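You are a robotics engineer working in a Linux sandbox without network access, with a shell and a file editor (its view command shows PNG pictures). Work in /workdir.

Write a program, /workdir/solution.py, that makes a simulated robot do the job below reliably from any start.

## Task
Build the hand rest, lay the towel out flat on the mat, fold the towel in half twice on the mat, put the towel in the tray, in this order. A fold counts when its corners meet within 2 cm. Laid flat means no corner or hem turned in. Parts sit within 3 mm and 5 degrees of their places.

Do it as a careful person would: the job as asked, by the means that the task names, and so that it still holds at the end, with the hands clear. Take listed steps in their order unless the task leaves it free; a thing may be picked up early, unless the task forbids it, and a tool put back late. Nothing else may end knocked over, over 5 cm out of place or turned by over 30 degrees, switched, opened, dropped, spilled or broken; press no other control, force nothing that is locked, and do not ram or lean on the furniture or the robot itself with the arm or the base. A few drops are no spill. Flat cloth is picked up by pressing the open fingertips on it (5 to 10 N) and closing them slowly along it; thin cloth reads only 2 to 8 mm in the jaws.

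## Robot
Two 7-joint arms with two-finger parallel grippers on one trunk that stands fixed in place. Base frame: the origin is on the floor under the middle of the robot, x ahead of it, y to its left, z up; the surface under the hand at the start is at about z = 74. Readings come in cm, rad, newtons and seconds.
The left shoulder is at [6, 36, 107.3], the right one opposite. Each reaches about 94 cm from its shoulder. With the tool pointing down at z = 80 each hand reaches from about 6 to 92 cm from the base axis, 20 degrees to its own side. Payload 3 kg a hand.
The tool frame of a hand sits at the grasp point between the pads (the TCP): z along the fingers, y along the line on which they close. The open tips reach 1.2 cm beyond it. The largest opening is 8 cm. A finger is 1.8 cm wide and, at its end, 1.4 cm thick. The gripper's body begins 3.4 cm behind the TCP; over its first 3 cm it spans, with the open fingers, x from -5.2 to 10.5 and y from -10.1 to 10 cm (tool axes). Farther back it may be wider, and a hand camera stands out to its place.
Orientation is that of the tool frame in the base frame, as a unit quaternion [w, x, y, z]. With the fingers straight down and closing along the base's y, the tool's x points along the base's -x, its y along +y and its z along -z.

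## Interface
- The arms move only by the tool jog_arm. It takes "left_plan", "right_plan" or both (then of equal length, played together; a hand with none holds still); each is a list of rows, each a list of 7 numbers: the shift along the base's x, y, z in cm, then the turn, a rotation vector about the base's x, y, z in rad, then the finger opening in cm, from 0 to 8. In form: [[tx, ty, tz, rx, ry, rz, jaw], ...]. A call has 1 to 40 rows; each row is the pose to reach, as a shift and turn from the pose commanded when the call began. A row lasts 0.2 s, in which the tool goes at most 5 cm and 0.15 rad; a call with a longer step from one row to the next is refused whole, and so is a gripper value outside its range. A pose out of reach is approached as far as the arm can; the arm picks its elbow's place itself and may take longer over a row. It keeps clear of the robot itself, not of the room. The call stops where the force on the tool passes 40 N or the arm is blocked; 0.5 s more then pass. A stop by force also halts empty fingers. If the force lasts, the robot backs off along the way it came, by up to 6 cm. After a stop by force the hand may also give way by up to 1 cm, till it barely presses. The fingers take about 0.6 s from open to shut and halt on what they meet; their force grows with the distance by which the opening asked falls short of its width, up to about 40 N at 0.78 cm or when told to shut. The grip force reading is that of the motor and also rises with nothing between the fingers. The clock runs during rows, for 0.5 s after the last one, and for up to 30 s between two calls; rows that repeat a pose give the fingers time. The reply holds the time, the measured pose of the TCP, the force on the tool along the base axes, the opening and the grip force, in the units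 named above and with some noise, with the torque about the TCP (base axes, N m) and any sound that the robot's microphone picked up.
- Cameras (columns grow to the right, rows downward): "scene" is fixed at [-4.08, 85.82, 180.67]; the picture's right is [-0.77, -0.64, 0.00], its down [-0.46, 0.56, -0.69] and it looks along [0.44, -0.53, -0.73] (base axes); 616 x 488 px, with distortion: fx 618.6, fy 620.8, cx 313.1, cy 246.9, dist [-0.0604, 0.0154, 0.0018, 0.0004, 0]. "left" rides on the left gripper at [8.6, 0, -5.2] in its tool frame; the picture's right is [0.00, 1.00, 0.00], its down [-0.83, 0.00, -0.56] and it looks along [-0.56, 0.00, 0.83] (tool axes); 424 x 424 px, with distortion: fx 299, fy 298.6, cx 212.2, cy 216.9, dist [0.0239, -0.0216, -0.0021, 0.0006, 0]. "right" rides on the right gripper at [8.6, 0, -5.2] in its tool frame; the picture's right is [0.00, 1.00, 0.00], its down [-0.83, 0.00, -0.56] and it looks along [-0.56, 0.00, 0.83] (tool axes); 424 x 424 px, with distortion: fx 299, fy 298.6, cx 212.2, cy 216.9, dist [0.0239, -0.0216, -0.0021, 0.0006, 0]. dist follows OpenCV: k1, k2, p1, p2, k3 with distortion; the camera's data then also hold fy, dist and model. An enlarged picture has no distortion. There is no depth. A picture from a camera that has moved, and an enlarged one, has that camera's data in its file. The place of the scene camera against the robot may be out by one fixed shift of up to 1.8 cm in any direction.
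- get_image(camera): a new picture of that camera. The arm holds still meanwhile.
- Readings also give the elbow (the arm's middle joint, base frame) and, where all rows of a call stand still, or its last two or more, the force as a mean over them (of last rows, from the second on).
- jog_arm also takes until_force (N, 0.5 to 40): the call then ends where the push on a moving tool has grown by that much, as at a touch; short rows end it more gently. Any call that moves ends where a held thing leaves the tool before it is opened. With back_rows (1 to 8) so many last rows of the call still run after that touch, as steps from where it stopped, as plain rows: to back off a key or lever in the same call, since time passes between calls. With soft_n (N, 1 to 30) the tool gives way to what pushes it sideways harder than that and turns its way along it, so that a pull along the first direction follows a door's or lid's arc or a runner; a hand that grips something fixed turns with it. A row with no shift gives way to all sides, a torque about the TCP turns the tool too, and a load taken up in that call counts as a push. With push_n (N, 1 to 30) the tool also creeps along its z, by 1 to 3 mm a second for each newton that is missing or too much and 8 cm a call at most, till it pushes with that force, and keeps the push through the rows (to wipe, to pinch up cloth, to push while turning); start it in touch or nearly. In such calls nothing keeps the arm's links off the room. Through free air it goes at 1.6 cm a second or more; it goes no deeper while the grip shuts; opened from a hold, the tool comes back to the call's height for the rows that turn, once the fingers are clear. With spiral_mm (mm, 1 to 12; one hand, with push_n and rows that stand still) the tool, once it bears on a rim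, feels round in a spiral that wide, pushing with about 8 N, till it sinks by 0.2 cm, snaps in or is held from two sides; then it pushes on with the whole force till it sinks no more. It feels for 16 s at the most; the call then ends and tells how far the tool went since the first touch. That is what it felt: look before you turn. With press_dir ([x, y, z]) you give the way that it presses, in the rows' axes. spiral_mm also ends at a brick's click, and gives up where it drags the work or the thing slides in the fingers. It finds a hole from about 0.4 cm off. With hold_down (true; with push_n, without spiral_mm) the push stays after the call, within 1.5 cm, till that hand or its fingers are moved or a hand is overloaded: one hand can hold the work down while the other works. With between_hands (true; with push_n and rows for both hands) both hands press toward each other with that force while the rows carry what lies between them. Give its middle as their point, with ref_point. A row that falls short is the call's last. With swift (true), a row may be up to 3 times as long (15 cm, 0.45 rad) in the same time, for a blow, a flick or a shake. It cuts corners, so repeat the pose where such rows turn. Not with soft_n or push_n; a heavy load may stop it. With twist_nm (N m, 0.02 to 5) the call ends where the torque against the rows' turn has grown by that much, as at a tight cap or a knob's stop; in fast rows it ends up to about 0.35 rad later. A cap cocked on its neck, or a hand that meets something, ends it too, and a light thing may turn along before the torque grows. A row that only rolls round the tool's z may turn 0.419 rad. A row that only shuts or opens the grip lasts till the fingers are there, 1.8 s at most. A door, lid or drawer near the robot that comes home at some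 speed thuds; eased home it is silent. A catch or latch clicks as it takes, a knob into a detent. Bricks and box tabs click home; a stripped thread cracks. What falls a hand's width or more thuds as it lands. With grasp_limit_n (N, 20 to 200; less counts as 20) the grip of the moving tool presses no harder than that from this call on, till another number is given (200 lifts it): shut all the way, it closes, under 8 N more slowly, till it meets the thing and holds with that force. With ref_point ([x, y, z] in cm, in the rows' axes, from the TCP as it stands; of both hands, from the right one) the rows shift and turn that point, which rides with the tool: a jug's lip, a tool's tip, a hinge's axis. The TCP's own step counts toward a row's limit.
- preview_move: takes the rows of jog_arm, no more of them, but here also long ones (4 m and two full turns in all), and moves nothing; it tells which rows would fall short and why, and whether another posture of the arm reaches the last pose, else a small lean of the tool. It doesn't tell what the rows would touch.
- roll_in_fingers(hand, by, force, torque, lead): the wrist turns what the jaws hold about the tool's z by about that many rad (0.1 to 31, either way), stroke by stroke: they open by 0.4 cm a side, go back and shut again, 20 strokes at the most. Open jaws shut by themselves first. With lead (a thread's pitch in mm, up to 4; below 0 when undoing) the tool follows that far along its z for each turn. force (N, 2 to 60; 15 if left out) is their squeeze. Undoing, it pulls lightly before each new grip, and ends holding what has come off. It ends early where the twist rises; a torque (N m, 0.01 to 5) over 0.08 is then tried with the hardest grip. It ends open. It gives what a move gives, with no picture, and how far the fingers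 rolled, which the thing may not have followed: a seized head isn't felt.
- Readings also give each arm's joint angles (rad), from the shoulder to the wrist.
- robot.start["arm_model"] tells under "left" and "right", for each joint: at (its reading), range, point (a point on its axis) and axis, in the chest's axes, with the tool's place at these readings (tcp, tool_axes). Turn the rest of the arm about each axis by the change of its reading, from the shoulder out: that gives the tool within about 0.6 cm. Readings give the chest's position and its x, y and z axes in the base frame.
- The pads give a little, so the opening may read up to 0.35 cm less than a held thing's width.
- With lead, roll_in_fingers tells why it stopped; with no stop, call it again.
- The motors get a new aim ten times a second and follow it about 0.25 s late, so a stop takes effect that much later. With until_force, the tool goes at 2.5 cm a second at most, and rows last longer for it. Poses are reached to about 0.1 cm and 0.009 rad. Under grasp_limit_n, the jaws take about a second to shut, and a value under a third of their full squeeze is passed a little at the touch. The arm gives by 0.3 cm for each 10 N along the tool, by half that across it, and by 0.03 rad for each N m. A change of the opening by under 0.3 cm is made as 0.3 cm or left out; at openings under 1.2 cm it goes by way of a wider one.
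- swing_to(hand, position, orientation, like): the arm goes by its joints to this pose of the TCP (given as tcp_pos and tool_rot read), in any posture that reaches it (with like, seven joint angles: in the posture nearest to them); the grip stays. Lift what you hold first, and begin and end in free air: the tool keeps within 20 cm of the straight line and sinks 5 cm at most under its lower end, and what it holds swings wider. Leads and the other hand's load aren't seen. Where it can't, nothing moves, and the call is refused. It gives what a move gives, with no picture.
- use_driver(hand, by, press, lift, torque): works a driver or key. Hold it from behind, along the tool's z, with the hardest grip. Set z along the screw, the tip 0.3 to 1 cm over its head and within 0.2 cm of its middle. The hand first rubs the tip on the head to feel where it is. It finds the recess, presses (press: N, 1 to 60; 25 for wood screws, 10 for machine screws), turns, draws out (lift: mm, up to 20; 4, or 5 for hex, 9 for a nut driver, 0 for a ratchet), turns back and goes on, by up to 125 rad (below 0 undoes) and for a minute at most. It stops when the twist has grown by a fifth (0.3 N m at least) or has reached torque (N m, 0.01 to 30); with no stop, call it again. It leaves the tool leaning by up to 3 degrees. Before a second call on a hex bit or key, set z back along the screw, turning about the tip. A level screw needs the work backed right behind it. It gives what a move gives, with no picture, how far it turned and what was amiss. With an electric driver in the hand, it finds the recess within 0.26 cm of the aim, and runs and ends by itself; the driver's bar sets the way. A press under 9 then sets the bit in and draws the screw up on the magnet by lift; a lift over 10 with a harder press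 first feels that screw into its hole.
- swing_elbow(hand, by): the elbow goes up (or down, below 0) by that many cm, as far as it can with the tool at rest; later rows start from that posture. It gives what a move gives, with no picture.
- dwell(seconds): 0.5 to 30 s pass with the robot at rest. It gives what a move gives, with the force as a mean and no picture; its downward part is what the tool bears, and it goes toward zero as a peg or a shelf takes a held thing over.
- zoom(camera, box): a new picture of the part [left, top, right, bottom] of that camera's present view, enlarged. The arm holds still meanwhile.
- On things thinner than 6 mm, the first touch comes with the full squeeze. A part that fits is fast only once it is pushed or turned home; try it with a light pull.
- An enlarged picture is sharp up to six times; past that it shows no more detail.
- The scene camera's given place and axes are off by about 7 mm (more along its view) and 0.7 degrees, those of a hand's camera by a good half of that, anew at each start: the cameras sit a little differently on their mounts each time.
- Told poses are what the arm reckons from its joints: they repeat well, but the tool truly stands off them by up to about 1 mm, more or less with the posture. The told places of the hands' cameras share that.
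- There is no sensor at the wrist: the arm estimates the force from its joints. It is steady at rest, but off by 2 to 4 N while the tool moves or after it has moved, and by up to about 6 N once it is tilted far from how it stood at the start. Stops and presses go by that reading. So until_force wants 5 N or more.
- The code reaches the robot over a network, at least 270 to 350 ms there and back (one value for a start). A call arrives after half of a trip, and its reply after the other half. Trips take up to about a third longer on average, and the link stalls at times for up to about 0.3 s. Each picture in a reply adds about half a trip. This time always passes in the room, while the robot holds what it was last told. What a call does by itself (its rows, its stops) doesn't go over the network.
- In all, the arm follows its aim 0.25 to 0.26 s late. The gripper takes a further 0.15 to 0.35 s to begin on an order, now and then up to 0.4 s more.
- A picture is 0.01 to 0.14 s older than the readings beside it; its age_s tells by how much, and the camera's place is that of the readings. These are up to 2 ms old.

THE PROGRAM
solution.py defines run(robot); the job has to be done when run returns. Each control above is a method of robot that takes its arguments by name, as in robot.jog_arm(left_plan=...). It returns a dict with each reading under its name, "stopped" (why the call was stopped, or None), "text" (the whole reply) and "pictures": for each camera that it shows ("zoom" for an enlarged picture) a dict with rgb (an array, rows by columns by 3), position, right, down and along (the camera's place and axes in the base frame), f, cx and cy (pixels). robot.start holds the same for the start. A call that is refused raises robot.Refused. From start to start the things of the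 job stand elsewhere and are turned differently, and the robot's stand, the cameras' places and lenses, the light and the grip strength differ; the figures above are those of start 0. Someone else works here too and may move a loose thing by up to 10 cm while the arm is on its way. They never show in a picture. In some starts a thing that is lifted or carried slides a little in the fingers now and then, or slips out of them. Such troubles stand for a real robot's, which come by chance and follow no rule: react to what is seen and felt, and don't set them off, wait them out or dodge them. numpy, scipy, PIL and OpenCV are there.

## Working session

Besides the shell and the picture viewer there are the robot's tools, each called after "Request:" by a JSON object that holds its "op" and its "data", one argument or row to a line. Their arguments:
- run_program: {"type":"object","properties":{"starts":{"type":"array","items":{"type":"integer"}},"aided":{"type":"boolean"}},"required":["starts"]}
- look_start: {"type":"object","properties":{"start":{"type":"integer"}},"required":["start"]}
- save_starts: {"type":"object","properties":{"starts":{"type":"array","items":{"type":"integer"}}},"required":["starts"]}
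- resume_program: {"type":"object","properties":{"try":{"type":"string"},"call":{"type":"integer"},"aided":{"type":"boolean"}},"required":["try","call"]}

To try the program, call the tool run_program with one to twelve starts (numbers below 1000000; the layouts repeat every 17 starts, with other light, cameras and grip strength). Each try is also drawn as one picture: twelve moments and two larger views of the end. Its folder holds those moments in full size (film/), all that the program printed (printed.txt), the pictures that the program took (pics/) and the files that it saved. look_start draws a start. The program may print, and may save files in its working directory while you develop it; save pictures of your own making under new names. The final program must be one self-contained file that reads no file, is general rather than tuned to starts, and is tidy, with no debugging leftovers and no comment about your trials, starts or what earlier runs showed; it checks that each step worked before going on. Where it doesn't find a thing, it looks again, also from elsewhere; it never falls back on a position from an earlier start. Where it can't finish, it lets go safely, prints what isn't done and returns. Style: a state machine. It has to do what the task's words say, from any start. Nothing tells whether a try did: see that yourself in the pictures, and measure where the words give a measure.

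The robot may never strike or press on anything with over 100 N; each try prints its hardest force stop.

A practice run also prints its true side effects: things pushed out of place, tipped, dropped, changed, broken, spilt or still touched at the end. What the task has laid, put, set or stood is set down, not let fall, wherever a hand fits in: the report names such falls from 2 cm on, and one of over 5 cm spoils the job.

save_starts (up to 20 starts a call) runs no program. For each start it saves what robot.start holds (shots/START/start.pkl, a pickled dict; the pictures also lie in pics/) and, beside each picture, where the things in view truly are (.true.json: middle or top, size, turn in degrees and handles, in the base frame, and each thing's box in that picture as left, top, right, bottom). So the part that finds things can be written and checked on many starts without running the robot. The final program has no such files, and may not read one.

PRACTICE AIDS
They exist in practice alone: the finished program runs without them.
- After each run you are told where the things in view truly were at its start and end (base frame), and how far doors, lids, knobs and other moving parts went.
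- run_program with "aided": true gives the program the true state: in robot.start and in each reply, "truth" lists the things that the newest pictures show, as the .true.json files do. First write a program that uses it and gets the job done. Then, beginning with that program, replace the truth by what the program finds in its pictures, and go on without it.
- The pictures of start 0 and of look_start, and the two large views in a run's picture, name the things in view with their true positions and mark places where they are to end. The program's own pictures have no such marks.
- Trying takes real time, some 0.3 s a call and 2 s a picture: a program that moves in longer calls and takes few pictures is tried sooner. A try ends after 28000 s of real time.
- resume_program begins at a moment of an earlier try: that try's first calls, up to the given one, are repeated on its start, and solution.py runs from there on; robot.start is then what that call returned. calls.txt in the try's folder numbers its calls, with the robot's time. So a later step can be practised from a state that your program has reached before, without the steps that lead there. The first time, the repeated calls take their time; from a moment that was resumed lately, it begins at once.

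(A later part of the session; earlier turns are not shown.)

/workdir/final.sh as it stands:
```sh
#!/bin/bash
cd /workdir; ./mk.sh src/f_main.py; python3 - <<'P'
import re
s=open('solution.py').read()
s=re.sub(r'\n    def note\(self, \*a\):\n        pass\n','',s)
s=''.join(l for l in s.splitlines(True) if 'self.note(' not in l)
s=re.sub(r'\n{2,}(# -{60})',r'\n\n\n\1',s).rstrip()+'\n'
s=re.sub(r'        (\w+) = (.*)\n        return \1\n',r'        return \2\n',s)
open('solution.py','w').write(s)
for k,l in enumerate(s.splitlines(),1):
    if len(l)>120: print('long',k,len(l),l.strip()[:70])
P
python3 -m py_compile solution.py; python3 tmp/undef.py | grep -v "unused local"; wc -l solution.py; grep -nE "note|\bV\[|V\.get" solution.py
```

View /workdir/tmp/a.png

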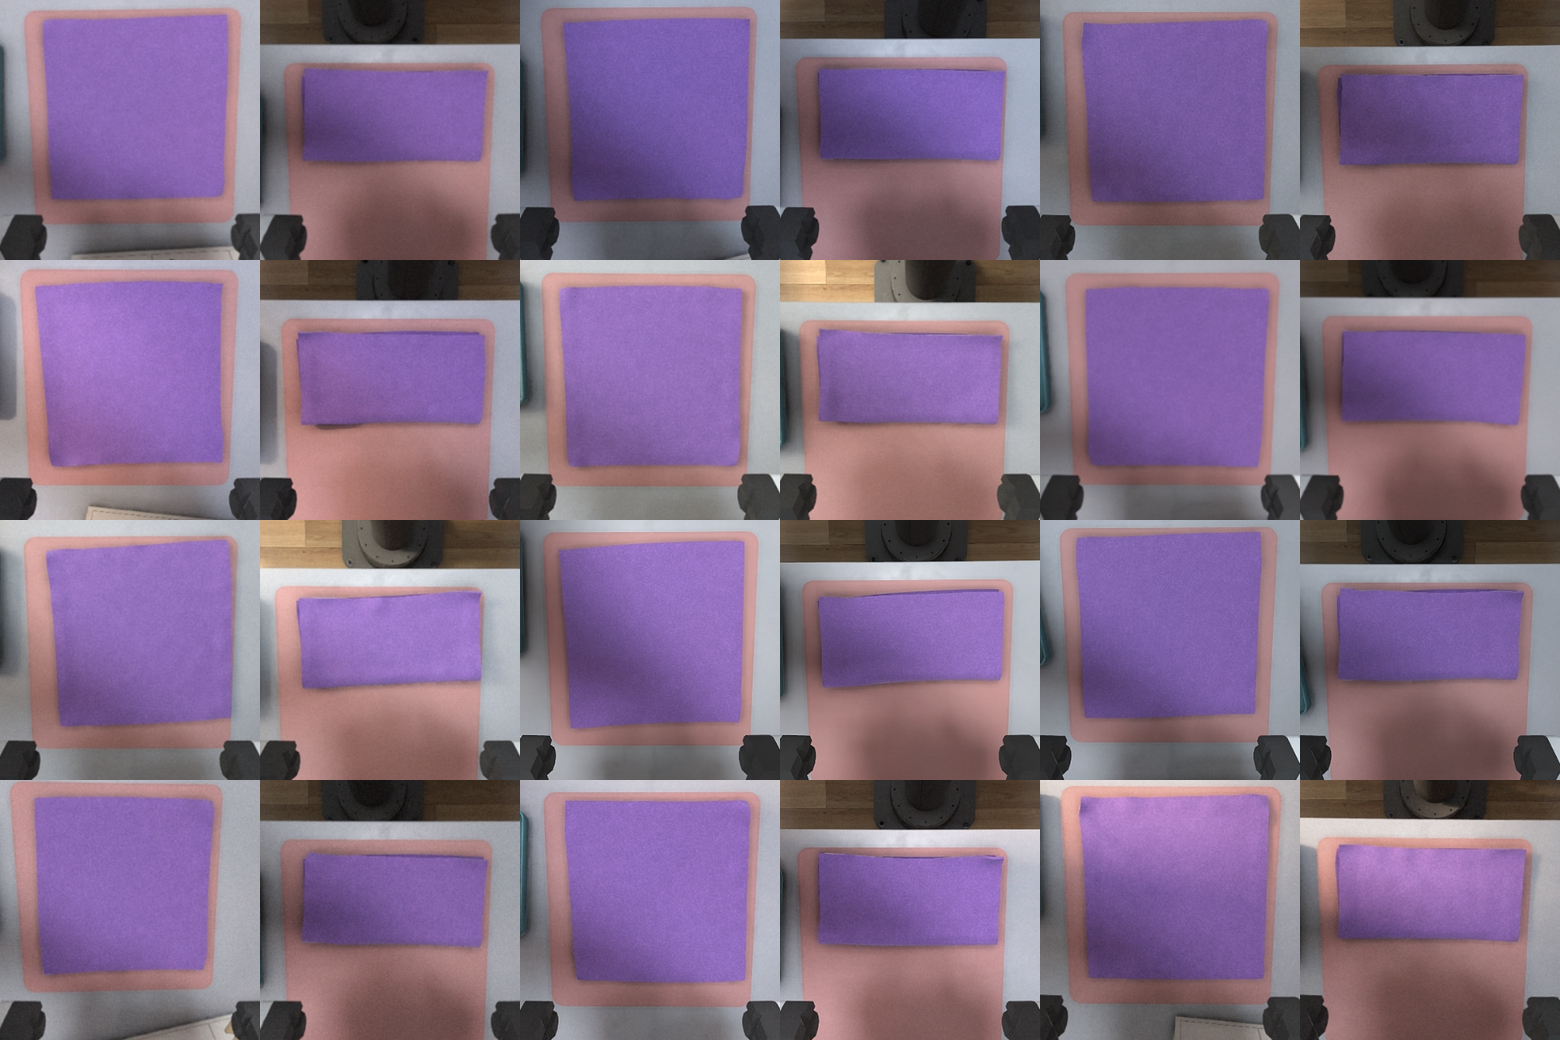

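View /workdir/runs/060_start147/film.png

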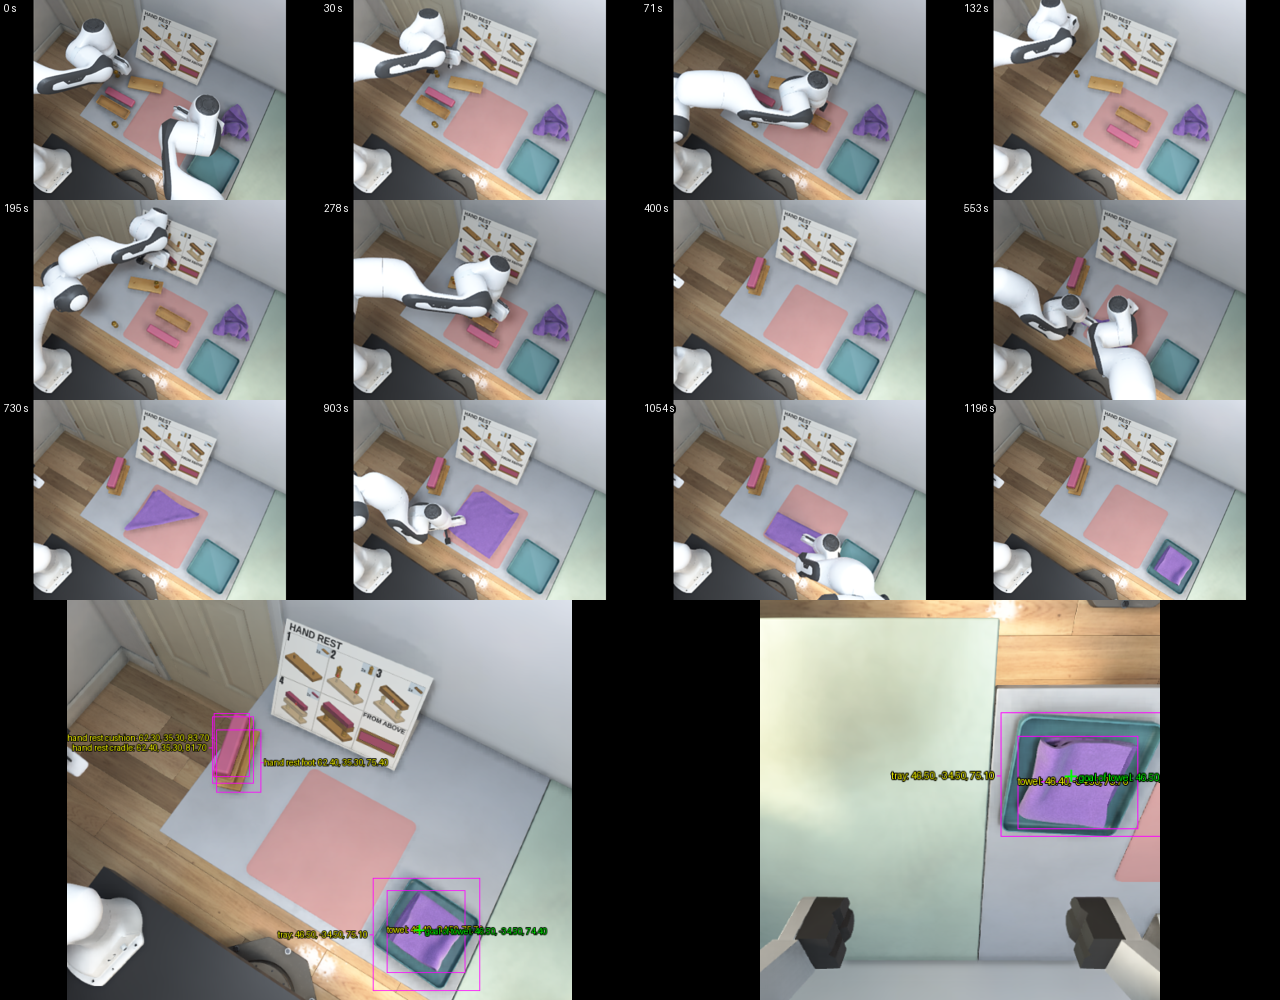

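```bash
cd /workdir; cat exp/harness.py | head -60; grep -h -i "force" runs/04[0-8]*/log.txt 2>/dev/null | cut -c1-200 | sed -E 's/[0-9.]+/N/g' | sort | uniq -c | sort -rn | head -20; grep -n "def call" -A14 src/b_rig.py
```

```text
import json,time
class Dev:
    def __init__(self,rig):
        np.set_printoptions(precision=2,suppress=True,linewidth=250)
        self.LOG=open('log.txt','w'); self.n=0; self.rig=rig; self.shots=[]; self.t0=time.time(); self.state=''
        call=rig.call
        def counted(name,**k):
            r=call(name,**k); self.n+=1
            if r.get('stopped') and 'as much as was asked' not in r['stopped']: self.log('   STOP',self.n,r['stopped'][:110])
            for line in r.get('text','').split('\n'):
                if 'out of reach' in line: self.log('   SHORT',self.n,line[:4],line[55:200])
            if name in('get_image','zoom'):
                h=k['camera']
                self.shots.append(dict(n=self.n,state=self.state,hand=h,width=rig.width(h) if h in HANDS else 0,mount=list(rig.mount.get(h,np.zeros(6))),cast=[float(x) for x in rig.cast.get(h,USUAL_CAST)],truth=r.get('truth'),read={k:v for k,v in rig.read.items() if 'tcp_pos' in k or 'tool_rot' in k or 'width' in k}))
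                json.dump(self.shots,open('shots.json','w'))
            return r
        rig.call=counted
    def log(self,*a): print(*a,file=self.LOG,flush=True)
    def note(self,tag,kind,pose,x):
        tr=''; rig=self.rig
        if kind is not None and tag!='grip' and rig.read.get('truth'):
            ts=[t for t in rig.read['truth'] if 'centre' in t and t['name'].endswith('foot' if kind is FRAME else kind.name.split()[-1])]
            if ts:
                t=min(ts,key=lambda t:dist(t['centre'][:2],pose[:2]))
                tr=f"err {pose[:3]-vec(t['centre'][:2],t['foot_top_z'][0])} {math.degrees(wrap(pose[3]-math.radians(t['yaw']),math.pi))*(kind is not LEG):.1f} tilt {t['tilt']}"
        self.log(' ',self.n,tag,kind.name if kind else '',pose,x if not isinstance(x,float) else round(x,2),tr)
    def towel(self):
        t=[t for t in self.rig.read.get('truth') or [] if t['name']=='towel']
        return t[0] if t else None
    def tnote(self,tag,thing,pose,x):
        t=self.towel(); own=np.array(t['own_corners']) if t else None
        def err(c): return round(float(np.linalg.norm(c.view.on_plane(c.view.project(own),74.63)[:,:2]-c.tip,axis=1).min()),1) if t else None
        if tag=='outline':
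            q=thing.quad()
            self.log(' ',self.n,'outline area',round(thing.area),'open',t and t['lies_open'],'len',x and round(x,1),'sides',sides(q),
                ' '.join(f"(d{c.doubt:.1f} e{err(c)}"+(f" r{dist(c.tip,pose):.0f})" if pose is not None else ")") for c in thing.corners[:5]))
            if t and (t['lies_open']>0.9 or 'check' in self.state): self.log('      own',own.tolist())
            if t and self.state=='look_over' and t['lies_open']>0.9:
                r=own[:,:2]-own[:,:2].mean(0); self.ids=[int(np.argmax(r@w)) for w in ((-1,1),(1,1),(1,-1),(-1,-1))]
        elif tag=='stack':
            f=lambda p:'(%.1f %.1f)'%(p[0],p[1])
            if not t: return self.log(' ',self.n,'stack',self.state[6:],x[0],x[1],'way',f(pose),'seen %.1f'%x[2])
            o=own[self.ids][:,:2]
            if self.state=='check_once': o=o[:2] if x[0]=='left' else o[:1:-1]
            msg=' '.join(f((p-o[0])@thing.axes.T) for p in o[1:])+' max %.1f'%max(dist(a,b) for a in o for b in o)
            self.log(' ',self.n,'stack',self.state[6:],x[0][0],x[1],msg,'seen %.1f'%x[2],'way',f(pose@thing.axes.T),'err',f((thing.top-o[-1])@thing.axes.T))
        elif tag=='piled': self.log(' ',self.n,'piled %.1f'%x,t and 'true %.1f'%(own[:,2].max()-pose))
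        elif tag=='corner':
            e=(pose-own)[np.argmin(np.linalg.norm(own-pose,axis=1))] if t else None
            self.log(' ',self.n,'corner',x,pose,'doubt',round(thing.doubt,1),'err',e)
        else: self.note(tag,thing,pose if pose is not None else '',x)
V={}
def drive(D,job,state,limit,steps):
    rig=D.rig; trace=[]; bad=0
    while state and bad<limit and steps:
        steps-=1; D.state=getattr(state,'func',state).__name__
        D.log(D.state,D.n,rig.read['time_s'],'q3',*[rig.read[h+'_joint angles'][2] for h in HANDS]); trace.append(''.join(w[0] for w in D.state.split('_')) if '_' in D.state else D.state[:2])
        try: state=state()
        except Setback as e:
            D.log('SETBACK',D.n,e); state=job.recover; bad+=1
     20    STOP N stopped in row N (right hand): the force on the tool passed its limit at N N (the readings are from after the
     10    STOP N stopped in row N (right hand): the force on the tool passed its limit at N N (the readings are from after th
      4    STOP N stopped in row N (left hand): the force on the tool passed its limit at N N (the readings are from after the
      3    STOP N stopped in row N (left hand): the force on the tool passed its limit at N N (the readings are from after the 
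      1 SETBACK N stopped in row N (left hand): the force on the tool passed its limit at N N (the readings are from after the stop); the commanded pose is now the measured one
73:    def call(self, name, **args):
74-        try:
75-            reply = getattr(self.robot, name)(**args)
76-        except self.robot.Refused as refusal:
77-            raise Setback(f"{name} was refused: {refusal}") from refusal
78-        self.read.update(reply)
79-        return reply
80-
81-    def pos(self, hand):
82-        return np.array(self.read[hand + "_tcp_pos"], float)
83-
84-    def rot(self, hand):
85-        w, x, y, z = self.read[hand + "_tool_rot"]
86-        return Rotation.from_quat([x, y, z, w]).as_matrix()
87-
```

```bash
cd /workdir; grep -h -i -A1 "passed its limit" runs/04[0-8]*/log.txt 2>/dev/null | grep -v "^--" | cut -c1-120 | sed -E 's/stopped in //; s/the force on the tool passed its limit//; s/\(the readings.*//' | head -70
```

```text
   STOP 424 row 11 (left hand):  at 40 N 
  426 weak   ('left', 0.65, 3.5) 
   STOP 56 row 19 (left hand):  at 44 N 
SETBACK 56 row 19 (left hand):  at 44 N 
recover 56 110.7 q3 0.333 -0.199
   STOP 338 row 10 (right hand):  at 40 N 
  341 pinched  [44.15 -3.99 77.19] ('right', 1.05, 24.0) 
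   STOP 401 row 10 (right hand):  at 40 N 
   STOP 402 row 6 (right hand):  at 40 N 
  405 pinched  [ 40.1  -23.85  77.06] ('right', 0.64, 18.8) 
   STOP 423 row 10 (right hand):  at 40 N 
  426 pinched  [44.43  9.41 77.45] ('right', 1.38, 18.3) 
   STOP 636 row 7 (right hand):  at 40 N 
  639 pinched  [46.22  1.14 77.57] ('right', 1.65, 18.1) 
   STOP 331 row 6 (right hand):  at 40 N 
  334 pinched  [ 38.28 -14.47  76.92] ('right', 0.35, 42.2) 
   STOP 522 row 8 (right hand):  at 40 N 
  525 pinched  [44.74 -3.61 77.39] ('right', 0.99, 33.7) 
   STOP 543 row 10 (right hand):  at 40 N 
   STOP 544 row 6 (right hand):  at 40 N 
  547 pinched  [44.87 -6.15 77.56] ('right', 1.14, 37.5) 
   STOP 426 row 7 (left hand):  at 40 N 
  429 pinched  [34.69  6.51 76.97] ('left', 0.38, 18.2) 
   STOP 515 row 11 (right hand):  at 40 N 
  518 pinched  [38.98 -1.8  77.3 ] ('right', 1.54, 17.3) 
   STOP 692 row 13 (right hand):  at 40 N 
  695 pinched  [ 40.2  -18.76  77.22] ('right', 0.94, 18.3) 
   STOP 718 row 10 (right hand):  at 40 N 
  721 pinched  [39.04 -1.91 77.53] ('right', 1.66, 17.7) 
   STOP 521 row 9 (left hand):  at 40 N 
  524 pinched  [39.77 21.17 76.89] ('left', 0.27, 38.2) 
   STOP 529 row 6 (right hand):  at 40 N 
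  532 pinched  [39.95 -4.47 76.89] ('right', 0.4, 38.1) 
   STOP 799 row 10 (right hand):  at 40 N 
  802 pinched  [45.04 13.32 77.49] ('right', 1.37, 32.1) 
   STOP 438 row 10 (right hand):  at 40 N 
  441 pinched  [44.72  1.69 77.58] ('right', 1.23, 23.8) 
   STOP 509 row 8 (right hand):  at 40 N 
  512 pinched  [44.95 -2.34 77.14] ('right', 1.18, 18.9) 
   STOP 698 row 12 (right hand):  at 40 N 
  701 pinched  [45.54 -0.79 77.26] ('right', 1.44, 16.5) 
   STOP 371 row 7 (right hand):  at 40 N 
  374 pinched  [44.35 11.83 77.1 ] ('right', 1.06, 19.6) 
   STOP 414 row 8 (right hand):  at 40 N 
   STOP 415 row 6 (right hand):  at 40 N 
  418 pinched  [44.59  6.35 77.23] ('right', 1.13, 19.6) 
   STOP 33 row 1 (left hand):  at 40 N 
  33 grip cradle [0. 0. 0.] 5.56 
   STOP 648 row 7 (right hand):  at 40 N 
  651 pinched  [44.99 -2.14 77.47] ('right', 1.26, 18.7) 
   STOP 386 row 8 (right hand):  at 40 N 
  389 pinched  [45.09 -5.35 77.27] ('right', 0.99, 36.9) 
   STOP 634 row 6 (right hand):  at 40 N 
  637 pinched  [44.03 -1.04 77.65] ('right', 1.12, 33.1) 
   STOP 658 row 8 (right hand):  at 40 N 
   STOP 659 row 6 (right hand):  at 40 N 
  662 pinched  [44.04 -4.05 77.48] ('right', 1.55, 33.7) 
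   STOP 253 row 11 (left hand):  at 40 N 
  255 weak   ('left', 0.51, 6.5) 
   STOP 364 row 8 (right hand):  at 40 N 
   STOP 365 row 6 (right hand):  at 40 N 
  368 pinched  [44.67 -8.89 77.47] ('right', 1.01, 18.1) 
   STOP 431 row 8 (right hand):  at 40 N 
   STOP 432 row 7 (right hand):  at 40 N 
  435 pinched  [44.75 -5.51 77.48] ('right', 1.21, 21.2) 
   STOP 597 row 11 (left hand):  at 40 N 
  599 weak   ('left', 0.55, 3.1) 
   STOP 718 row 8 (right hand):  at 40 N 
  721 pinched  [44.47 -8.28 77.58] ('right', 1.17, 24.5) 
```

```bash
cd /workdir; sed -i '/print("felt"/d' src/e_towel.py; ./final.sh; cp solution.py final_v5.py; grep -nE "print\(|#" solution.py | cut -c1-170; grep -nEi "open\(|pickle|json|truth|start [0-9]|trial" solution.py; head -30 solution.py
```

```text
unused globals {'run'}
unused methods set()
1782 solution.py
31:# The arm, and the hand in tool axes; lengths are in cm throughout.
40:# Colours as log(red / green) and log(blue / green), with the table top as grey.
46:# ---------------------------------------------------------------- geometry
117:# ---------------------------------------------------------------- pictures
190:# ---------------------------------------------------------------- finding rigid things
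232:# Where the parts belong, seen from the foot.
453:# ---------------------------------------------------------------- seeing the towel
619:# ---------------------------------------------------------------- the robot
818:# ---------------------------------------------------------------- the workplace
888:# ---------------------------------------------------------------- the hand rest
890:# The heights over a part's bottom at which it can be held, the best first.
919:    # ---- what is where
1005:    # ---- handling
1061:        # A part may sag in the fingers, and the ends of a long one the most.
1115:    # ---- the steps
1186:# ---------------------------------------------------------------- the towel
1206:# A fold's arc: the share of the way, the height as a share of the way's length, and the hand's lean.
1209:# The second fold takes the inner layer round a shorter bend than the outer one, so the first fold leaves its left
1210:# corner this far ahead and inward of the one below, and its right corner as far the other way.
1212:# How far apart the corners may be seen to lie, with room for what is hidden, and how high four flat layers may pile.
1253:    # ---- what is where
1304:    # ---- handling
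1405:    # ---- spreading
1582:    # ---- folding
1748:# ---------------------------------------------------------------- the whole job
1751:# Besides a setback, what a picture that makes no sense may raise while it is measured.
1761:            print(f"Looking again: {mishap}")
1782:    print(f"Not done: {', '.join(undone)}." if undone else "The job is done.")
"""Builds the hand rest, lays the towel flat, folds it twice and puts it in the tray.

The program is a state machine. A state is a method of Builder or Folder that does one step and returns the next
state, or None when its job is done. A step that goes amiss raises Setback, which leads to the job's recover state.

    Builder: begin > survey > stage, raise_leg, set_leg, set_cradle or set_cushion > survey > ...
    Folder:  begin > look_over > lift > trail > regrasp > lay_triangle > take_point > lay_out > look_over > ...
             look_over > take_pair > lay_out > look_over > ...
             look_over > fold_once > check_once > fold_twice > check_twice > stow > check_stowed
             a check that fails > unfold > lift > ...
"""

import copy
import math
from contextlib import suppress
from dataclasses import dataclass
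from functools import partial
from itertools import groupby, product, zip_longest

import cv2
import numpy as np
from scipy import ndimage, optimize
from scipy.spatial.transform import Rotation

HANDS = ("left", "right")
SIDE = {"left": 1.0, "right": -1.0}
OTHER = {"left": "right", "right": "left"}
UP = np.array([0.0, 0.0, 1.0])
TABLE = 74.0
```

Request:
{"op": "run_program", "data": {
  "starts": [158,159,160,161,162,163,164,165,166,167,168,169]
}}

```text
start 158: the program ran to its end; ended at 852 s after 379 calls; force stops 0; side effects: none; picture: runs/061_start158/film.png
truly, at the start (base frame, cm): hand rest foot middle [64.3, 38.1, 75.4], turned 89.0 degrees; hand rest leg middle [40.8, 46.3, 77.1], turned -41.0 degrees; hand rest leg middle [34.9, 48.2, 77.1], turned 3.0 degrees; hand rest cradle middle [44.1, 31.7, 75.4], turned 111.0 degrees; hand rest cushion middle [55.1, 40.6, 75.5], turned -87.0 degrees; towel middle [74.0, -23.3, 75.8], its own corners [[65.6, -32.3, 77.4], [71.8, -21.5, 74.2], [67.5, -9.2, 74.6], [88.3, -25.0, 74.6]], 40% lying open; mat top [53.5, 7.4, 74.2], turned 90.0 degrees; tray top [49.7, -24.4, 74.4], turned -94.0 degrees; tray middle [49.7, -24.4, 75.1], turned -94.0 degrees; hand rest leaflet middle [85.8, 17.6, 87.3], turned -87.0 degrees
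truly, at the end (base frame, cm): hand rest foot middle [62.5, 45.3, 75.4], turned 18.0 degrees; hand rest leg middle [56.0, 43.1, 78.5], turned -111.0 degrees; hand rest leg middle [68.9, 47.4, 78.5], turned -64.0 degrees; hand rest cradle middle [62.5, 45.2, 81.7], turned 19.0 degrees; hand rest cushion middle [62.5, 45.2, 83.7], turned -161.0 degrees; towel middle [49.3, -24.1, 75.7], its own corners [[42.5, -16.3, 75.8], [42.2, -17.8, 77.3], [42.7, -16.9, 74.7], [42.7, -16.5, 75.2]], 27% lying open; mat top [53.5, 7.4, 74.2], turned 90.0 degrees; tray top [49.7, -24.4, 74.4], turned -94.0 degrees
truly, parts that move: light switch rocker turns from -7 (shut) to 7 (open) degrees: 7 at the start, 7 to 7 on the way, 7 at the end
The job is done.

start 159: the program ran to its end; ended at 1141 s after 511 calls; force stops 1, the hardest at 40 N; side effects: none; picture: runs/061_start159/film.png
truly, at the start (base frame, cm): hand rest foot middle [61.8, 20.3, 75.4], turned -89.0 degrees; hand rest leg middle [37.5, 24.8, 77.1], turned 108.0 degrees; hand rest leg middle [40.5, 30.2, 77.1], turned 66.0 degrees; hand rest cradle middle [38.2, 9.5, 75.4], turned -86.0 degrees; hand rest cushion middle [52.6, 17.2, 75.5], turned 82.0 degrees; towel middle [72.7, -38.1, 76.0], its own corners [[64.7, -46.0, 75.2], [69.9, -35.7, 74.3], [66.3, -35.2, 74.6], [85.2, -36.5, 74.3]], 29% lying open; mat top [48.5, -12.6, 74.2], turned 90.0 degrees; tray top [47.4, -43.9, 74.4], turned -94.0 degrees; tray middle [47.4, -43.9, 75.1], turned -94.0 degrees; hand rest leaflet middle [82.2, 6.0, 87.3], turned -75.0 degrees
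truly, at the end (base frame, cm): hand rest foot middle [57.3, 25.3, 75.4], turned -162.0 degrees; hand rest leg middle [63.7, 27.5, 78.5], turned 36.0 degrees; hand rest leg middle [50.8, 23.1, 78.5], turned -18.0 degrees; hand rest cradle middle [57.3, 25.3, 81.7], turned -161.0 degrees; hand rest cushion middle [57.3, 25.3, 83.7], turned 19.0 degrees; towel middle [47.3, -43.6, 75.7], its own corners [[40.5, -36.1, 75.8], [40.3, -37.4, 77.4], [40.6, -36.5, 74.7], [40.8, -36.1, 75.3]], 26% lying open; mat top [48.5, -12.6, 74.2], turned 90.0 degrees; tray top [47.4, -43.9, 74.4], turned -94.0 degrees; tray middle [47.4, -43.9, 75.1], turned -94.0 degrees
truly, parts that move: light switch rocker turns from -7 (shut) to 7 (open) degrees: 7 at the start, 7 to 7 on the way, 7 at the end
Looking again: the pinch did not take the corner
The job is done.

start 160: the program ran to its end; ended at 1033 s after 457 calls; force stops 4, the hardest at 43 N; side effects: none; picture: runs/061_start160/film.png
truly, at the start (base frame, cm): hand rest foot middle [65.0, 22.9, 75.4], turned -90.0 degrees; hand rest leg middle [38.2, 21.7, 77.1], turned 93.0 degrees; hand rest leg middle [72.5, 13.1, 77.1], turned 106.0 degrees; hand rest cradle middle [47.1, 25.0, 75.3], turned -104.0 degrees; hand rest cushion middle [56.3, 23.1, 75.5], turned 89.0 degrees; towel middle [71.0, -41.3, 76.0], its own corners [[62.2, -46.8, 74.3], [69.4, -38.7, 74.2], [68.0, -26.6, 74.4], [84.1, -46.3, 74.5]], 37% lying open; mat top [53.5, -7.6, 74.2], turned 90.0 degrees; tray top [45.7, -39.0, 74.4], turned -92.0 degrees; tray middle [45.7, -39.0, 75.1], turned -92.0 degrees; hand rest leaflet middle [89.7, 11.1, 87.3], turned -85.0 degrees
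truly, at the end (base frame, cm): hand rest foot middle [62.2, 30.3, 75.4], turned -162.0 degrees; hand rest leg middle [55.8, 28.2, 78.5], turned 19.0 degrees; hand rest leg middle [68.7, 32.4, 78.5], turned 26.0 degrees; hand rest cradle middle [62.2, 30.3, 81.7], turned -161.0 degrees; hand rest cushion middle [62.2, 30.3, 83.7], turned 19.0 degrees; towel middle [45.6, -39.2, 75.7], its own corners [[38.8, -32.3, 74.7], [38.6, -32.0, 75.2], [38.7, -31.8, 75.8], [38.3, -32.9, 76.6]], 26% lying open; mat top [53.5, -7.6, 74.2], turned 90.0 degrees; tray top [45.7, -39.0, 74.4], turned -92.0 degrees; tray middle [45.7, -39.0, 75.1], turned -92.0 degrees
Looking again: the leg does not go into its place
Looking again: stopped in row 11 (left hand): the force on the tool passed its limit at 43 N (the readings are from after the stop); the commanded pose is now the measured one
Looking again: stopped in row 5 (left hand): the force on the tool passed its limit at 40 N (the readings are from after the stop); the commanded pose is now the measured one
Looking again: stopped in row 5 (left hand): the force on the tool passed its limit at 40 N (the readings are from after the stop); the commanded pose is now the measured one
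Looking again: stopped in row 6 (left hand): the force on the tool passed its limit at 40 N (the readings are from after the stop); the commanded pose is now the measured one
Looking again: stopped in row 11 (right hand): the held thing left the tool; the commanded pose is now the measured one
Looking again: the pinch did not take the corner
The job is done.

start 161: the program ran to its end; ended at 972 s after 430 calls; force stops 0; side effects: none; picture: runs/061_start161/film.png
truly, at the start (base frame, cm): hand rest foot middle [62.8, 21.6, 75.4], turned -95.0 degrees; hand rest leg middle [33.7, 13.6, 77.1], turned 62.0 degrees; hand rest leg middle [32.9, 29.4, 77.1], turned 78.0 degrees; hand rest cradle middle [40.6, 22.9, 75.3], turned -94.0 degrees; hand rest cushion middle [50.4, 21.3, 75.5], turned -99.0 degrees; towel middle [63.9, -34.4, 75.8], its own corners [[55.4, -47.8, 74.3], [61.5, -32.7, 74.2], [56.8, -19.7, 74.5], [77.2, -37.4, 74.3]], 45% lying open; mat top [48.5, -7.6, 74.2], turned 90.0 degrees; tray top [43.0, -40.1, 74.4], turned -92.0 degrees; tray middle [43.0, -40.1, 75.1], turned -92.0 degrees; hand rest leaflet middle [82.1, 5.1, 87.3], turned -96.0 degrees
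truly, at the end (base frame, cm): hand rest foot middle [57.5, 30.3, 75.4], turned -162.0 degrees; hand rest leg middle [51.0, 28.2, 78.5], turned -6.0 degrees; hand rest cradle middle [57.4, 30.2, 81.7], turned -162.0 degrees; hand rest cushion middle [57.4, 30.3, 83.7], turned -162.0 degrees; towel middle [43.0, -39.5, 75.6], its own corners [[36.5, -32.4, 74.7], [36.2, -32.2, 75.6], [36.0, -32.0, 76.2], [35.9, -33.3, 77.1]], 26% lying open; mat top [48.5, -7.6, 74.2], turned 90.0 degrees; tray top [43.0, -40.1, 74.4], turned -92.0 degrees; tray middle [43.0, -40.1, 75.1], turned -92.0 degrees
Looking again: the leg does not go into its place
The job is done.

start 162: the program ran to its end; ended at 790 s after 346 calls; force stops 0; side effects: none; picture: runs/061_start162/film.png
truly, at the start (base frame, cm): hand rest foot middle [67.3, 24.2, 75.4], turned -95.0 degrees; hand rest leg middle [43.4, 28.9, 77.1], turned -60.0 degrees; hand rest leg middle [34.6, 22.6, 77.1], turned 171.0 degrees; hand rest cradle middle [39.1, 13.0, 75.4], turned 165.0 degrees; hand rest cushion middle [50.5, 27.3, 75.5], turned 85.0 degrees; towel middle [67.0, -33.9, 76.1], its own corners [[57.1, -39.8, 74.8], [66.2, -31.4, 74.2], [61.2, -27.8, 76.2], [79.7, -39.6, 74.8]], 32% lying open; mat top [48.5, -7.6, 74.2], turned 90.0 degrees; tray top [41.8, -38.0, 74.4], turned -90.0 degrees; hand rest leaflet middle [84.3, 12.9, 87.3], turned -86.0 degrees; tray middle [41.8, -38.0, 75.1], turned -90.0 degrees
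truly, at the end (base frame, cm): hand rest foot middle [57.7, 30.4, 75.4], turned -162.0 degrees; hand rest leg middle [64.2, 32.5, 78.5], turned -125.0 degrees; hand rest leg middle [51.3, 28.2, 78.5], turned 104.0 degrees; hand rest cradle middle [57.8, 30.4, 81.7], turned 19.0 degrees; hand rest cushion middle [57.9, 30.3, 83.7], turned 19.0 degrees; towel middle [41.4, -37.6, 75.6], its own corners [[34.0, -31.0, 74.7], [34.0, -30.7, 75.5], [34.0, -31.1, 76.1], [34.3, -32.1, 77.2]], 26% lying open; mat top [48.5, -7.6, 74.2], turned 90.0 degrees; tray top [41.8, -38.0, 74.4], turned -90.0 degrees; tray middle [41.8, -38.0, 75.1], turned -90.0 degrees
truly, parts that move: door lever turns from 0 (shut) to 40 (open) degrees: -0 at the start, -0 to -0 on the way, -0 at the end
The job is done.

start 163: the program ran to its end; ended at 932 s after 398 calls; force stops 0; side effects: none; picture: runs/061_start163/film.png
truly, at the start (base frame, cm): hand rest foot middle [67.4, 39.6, 75.4], turned -73.0 degrees; hand rest leg middle [41.8, 46.3, 77.1], turned 5.0 degrees; hand rest leg middle [38.9, 28.4, 77.1], turned -50.0 degrees; hand rest cradle middle [48.0, 38.9, 75.3], turned -91.0 degrees; hand rest cushion middle [55.8, 40.1, 75.5], turned -97.0 degrees; towel middle [74.1, -24.8, 76.0], its own corners [[63.8, -29.9, 75.4], [73.2, -22.5, 74.3], [68.9, -19.1, 74.5], [77.4, -32.3, 77.0]], 27% lying open; mat top [53.5, 7.4, 74.2], turned 90.0 degrees; tray top [48.2, -23.5, 74.4], turned -89.0 degrees; tray middle [48.2, -23.5, 75.1], turned -89.0 degrees; hand rest leaflet middle [88.2, 24.9, 87.3], turned -81.0 degrees
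truly, at the end (base frame, cm): hand rest foot middle [62.3, 45.6, 75.4], turned -161.0 degrees; hand rest leg middle [68.7, 47.8, 78.5], turned -80.0 degrees; hand rest leg middle [55.8, 43.4, 78.5], turned -134.0 degrees; hand rest cradle middle [62.2, 45.6, 81.7], turned -161.0 degrees; hand rest cushion middle [62.2, 45.7, 83.7], turned -161.0 degrees; towel middle [48.4, -23.3, 75.6], its own corners [[42.1, -15.9, 74.7], [42.1, -16.5, 76.9], [41.8, -15.4, 75.9], [42.2, -15.4, 75.3]], 25% lying open; mat top [53.5, 7.4, 74.2], turned 90.0 degrees; tray top [48.2, -23.5, 74.4], turned -89.0 degrees
The job is done.

start 164: the program ran to its end; ended at 2188 s after 971 calls; force stops 0; side effects: none; picture: runs/061_start164/film.png
truly, at the start (base frame, cm): hand rest foot middle [67.3, 19.6, 75.5], turned -72.0 degrees; hand rest leg middle [64.0, 37.8, 77.1], turned 37.0 degrees; hand rest leg middle [38.4, 20.7, 77.1], turned 20.0 degrees; hand rest cradle middle [46.2, 27.9, 75.3], turned -89.0 degrees; hand rest cushion middle [53.2, 28.0, 75.5], turned -88.0 degrees; towel middle [70.5, -35.3, 76.2], its own corners [[66.9, -44.3, 74.3], [71.1, -31.7, 74.3], [63.2, -32.7, 75.6], [84.1, -31.7, 74.3]], 30% lying open; mat top [53.5, -2.6, 74.2], turned 90.0 degrees; tray top [46.5, -34.6, 74.4], turned -94.0 degrees; tray middle [46.5, -34.6, 75.1], turned -94.0 degrees; hand rest leaflet middle [90.9, 14.9, 87.3], turned -87.0 degrees
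truly, at the end (base frame, cm): hand rest foot middle [62.7, 35.3, 75.4], turned -162.0 degrees; hand rest cradle middle [62.7, 35.3, 81.7], turned -162.0 degrees; hand rest cushion middle [62.8, 35.3, 83.7], turned -162.0 degrees; towel middle [46.3, -34.1, 75.7], its own corners [[39.1, -27.9, 76.5], [39.3, -26.5, 76.1], [39.7, -26.8, 75.3], [39.3, -27.2, 74.7]], 26% lying open; mat top [53.5, -2.6, 74.2], turned 90.0 degrees; tray top [46.5, -34.6, 74.4], turned -94.0 degrees; tray middle [46.5, -34.6, 75.1], turned -94.0 degrees
Looking again: the fingers met something on the way to the cradle
The job is done.

start 165: the program ran to its end; ended at 889 s after 397 calls; force stops 1, the hardest at 40 N; side effects: none; picture: runs/061_start165/film.png
truly, at the start (base frame, cm): hand rest foot middle [65.4, 28.1, 75.4], turned -69.0 degrees; hand rest leg middle [36.9, 27.8, 77.1], turned -88.0 degrees; hand rest leg middle [39.8, 37.0, 77.1], turned -105.0 degrees; hand rest cradle middle [45.8, 29.1, 75.3], turned -89.0 degrees; hand rest cushion middle [53.2, 26.1, 75.5], turned 88.0 degrees; towel middle [77.5, -33.3, 76.3], its own corners [[72.1, -42.0, 74.3], [80.5, -30.4, 74.3], [68.9, -24.7, 74.3], [90.0, -36.3, 74.3]], 31% lying open; mat top [53.5, -2.6, 74.2], turned 90.0 degrees; tray middle [45.2, -33.8, 75.1], turned -92.0 degrees
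truly, at the end (base frame, cm): hand rest foot middle [62.3, 35.2, 75.4], turned -162.0 degrees; hand rest leg middle [68.8, 37.3, 78.5], turned -178.0 degrees; hand rest leg middle [55.8, 33.1, 78.5], turned 164.0 degrees; hand rest cradle middle [62.3, 35.3, 81.7], turned -162.0 degrees; hand rest cushion middle [62.2, 35.3, 83.7], turned 18.0 degrees; towel middle [45.3, -33.7, 75.6], its own corners [[39.3, -25.7, 75.2], [39.0, -25.6, 75.8], [39.0, -26.8, 76.4], [39.2, -26.2, 74.7]], 26% lying open; mat top [53.5, -2.6, 74.2], turned 90.0 degrees; tray top [45.2, -33.8, 74.4], turned -92.0 degrees; tray middle [45.2, -33.8, 75.1], turned -92.0 degrees
Looking again: the cushion has been moved
The job is done.

start 166: the program ran to its end; ended at 836 s after 377 calls; force stops 0; side effects: none; picture: runs/061_start166/film.png
truly, at the start (base frame, cm): hand rest foot middle [68.5, 30.2, 75.5], turned -115.0 degrees; hand rest leg middle [38.6, 43.9, 77.1], turned -77.0 degrees; hand rest leg middle [34.6, 35.2, 77.1], turned 10.0 degrees; hand rest cradle middle [46.2, 36.9, 75.3], turned -87.0 degrees; hand rest cushion middle [55.8, 39.5, 75.5], turned -95.0 degrees; towel middle [73.1, -22.7, 76.2], its own corners [[66.7, -32.9, 74.4], [71.8, -22.6, 74.3], [66.2, -18.0, 76.2], [84.4, -28.2, 74.3]], 30% lying open; mat top [53.5, 7.4, 74.2], turned 90.0 degrees; tray top [48.6, -23.9, 74.4], turned -82.0 degrees; tray middle [48.6, -23.9, 75.1], turned -82.0 degrees
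truly, at the end (base frame, cm): hand rest foot middle [62.8, 44.9, 75.4], turned -166.0 degrees; hand rest leg middle [69.4, 46.6, 78.5], turned -129.0 degrees; hand rest leg middle [56.2, 43.2, 78.5], turned -41.0 degrees; hand rest cradle middle [62.8, 45.0, 81.7], turned -165.0 degrees; hand rest cushion middle [62.9, 45.0, 83.7], turned -165.0 degrees; towel middle [48.2, -23.5, 75.6], its own corners [[40.6, -17.1, 75.2], [40.0, -17.4, 75.7], [40.2, -18.5, 76.4], [40.5, -17.5, 74.7]], 26% lying open; mat top [53.5, 7.4, 74.2], turned 90.0 degrees; tray top [48.6, -23.9, 74.4], turned -82.0 degrees
The job is done.

start 167: the program ran to its end; ended at 961 s after 423 calls; force stops 0; side effects: none; picture: runs/061_start167/film.png
truly, at the start (base frame, cm): hand rest foot middle [65.0, 38.8, 75.4], turned -96.0 degrees; hand rest leg middle [36.7, 30.8, 77.1], turned -120.0 degrees; hand rest leg middle [38.2, 41.3, 77.1], turned 100.0 degrees; hand rest cradle middle [45.7, 38.9, 75.3], turned -91.0 degrees; hand rest cushion middle [54.7, 38.4, 75.5], turned -83.0 degrees; towel middle [73.6, -16.5, 76.3], its own corners [[68.1, -25.5, 74.3], [74.7, -14.6, 74.3], [67.5, -2.7, 76.5], [87.3, -14.3, 74.3]], 35% lying open; mat top [53.5, 7.4, 74.2], turned 90.0 degrees; tray top [50.5, -24.0, 74.4], turned -90.0 degrees; tray middle [50.5, -24.0, 75.1], turned -90.0 degrees
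truly, at the end (base frame, cm): hand rest foot middle [62.6, 45.4, 75.4], turned -162.0 degrees; hand rest leg middle [56.1, 43.3, 78.5], turned 176.0 degrees; hand rest leg middle [69.0, 47.6, 78.5], turned 35.0 degrees; hand rest cradle middle [62.6, 45.5, 81.7], turned -161.0 degrees; hand rest cushion middle [62.5, 45.5, 83.7], turned -161.0 degrees; towel middle [50.2, -23.4, 75.7], its own corners [[42.7, -16.4, 76.1], [43.1, -17.5, 77.4], [43.2, -16.6, 74.7], [43.2, -16.2, 75.4]], 27% lying open; mat top [53.5, 7.4, 74.2], turned 90.0 degrees; tray top [50.5, -24.0, 74.4], turned -90.0 degrees
truly, parts that move: light switch rocker turns from -7 (shut) to 7 (open) degrees: 7 at the start, 7 to 7 on the way, 7 at the end
The job is done.

start 168: the program ran to its end; ended at 1921 s after 818 calls; force stops 0; side effects: none; picture: runs/061_start168/film.png
truly, at the start (base frame, cm): hand rest foot middle [67.9, 23.3, 75.4], turned 106.0 degrees; hand rest leg middle [38.9, 15.8, 77.1], turned -156.0 degrees; hand rest leg middle [36.8, 31.6, 77.1], turned 30.0 degrees; hand rest cradle middle [46.2, 23.4, 75.3], turned -90.0 degrees; hand rest cushion middle [55.6, 25.2, 75.5], turned -96.0 degrees; towel middle [76.0, -32.6, 76.0], its own corners [[67.4, -39.6, 74.7], [75.1, -30.2, 74.2], [70.7, -27.9, 76.7], [87.9, -38.5, 74.6]], 32% lying open; mat top [53.5, -7.6, 74.2], turned 90.0 degrees; tray top [48.1, -38.3, 74.4], turned -95.0 degrees; tray middle [48.1, -38.3, 75.1], turned -95.0 degrees
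truly, at the end (base frame, cm): hand rest foot middle [62.5, 30.6, 75.4], turned 19.0 degrees; hand rest cradle middle [62.5, 30.6, 81.7], turned -161.0 degrees; hand rest cushion middle [62.5, 30.7, 83.7], turned -161.0 degrees; towel middle [48.0, -37.7, 75.6], its own corners [[41.7, -29.9, 75.4], [41.6, -30.4, 74.7], [41.0, -31.0, 76.9], [41.5, -29.9, 76.2]], 27% lying open; mat top [53.5, -7.6, 74.2], turned 90.0 degrees; tray top [48.1, -38.3, 74.4], turned -95.0 degrees; tray middle [48.1, -38.3, 75.1], turned -95.0 degrees
truly, parts that move: light switch rocker turns from -7 (shut) to 7 (open) degrees: 7 at the start, 7 to 7 on the way, 7 at the end
Looking again: the cushion has been moved
The job is done.

start 169: the program ran to its end; ended at 1384 s after 610 calls; force stops 1, the hardest at 40 N; side effects: none; picture: runs/061_start169/film.png
truly, at the start (base frame, cm): hand rest foot middle [64.5, 29.4, 75.4], turned -96.0 degrees; hand rest leg middle [38.1, 37.1, 77.1], turned 139.0 degrees; hand rest leg middle [37.5, 21.2, 77.1], turned -6.0 degrees; hand rest cradle middle [46.2, 27.9, 75.3], turned -89.0 degrees; hand rest cushion middle [53.8, 30.1, 75.5], turned -89.0 degrees; towel middle [72.3, -34.1, 75.9], its own corners [[63.5, -42.5, 75.8], [69.9, -32.1, 74.3], [64.6, -22.2, 75.2], [88.2, -36.8, 74.5]], 40% lying open; mat top [53.5, -2.6, 74.2], turned 90.0 degrees; tray top [46.3, -34.0, 74.4], turned -91.0 degrees; hand rest leaflet middle [85.2, 18.4, 87.3], turned -95.0 degrees; tray middle [46.3, -34.0, 75.1], turned -91.0 degrees
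truly, at the end (base frame, cm): hand rest foot middle [62.6, 35.4, 75.4], turned -162.0 degrees; hand rest leg middle [69.0, 37.6, 78.5], turned 74.0 degrees; hand rest leg middle [56.1, 33.2, 78.5], turned -68.0 degrees; hand rest cradle middle [62.6, 35.4, 81.7], turned -161.0 degrees; hand rest cushion middle [62.7, 35.4, 83.7], turned -161.0 degrees; towel middle [46.0, -33.8, 75.6], its own corners [[38.8, -27.1, 76.1], [39.1, -26.4, 75.7], [38.8, -26.9, 74.7], [38.9, -27.8, 76.7]], 27% lying open; mat top [53.5, -2.6, 74.2], turned 90.0 degrees; tray top [46.3, -34.0, 74.4], turned -91.0 degrees; tray middle [46.3, -34.0, 75.1], turned -91.0 degrees
The job is done.
```

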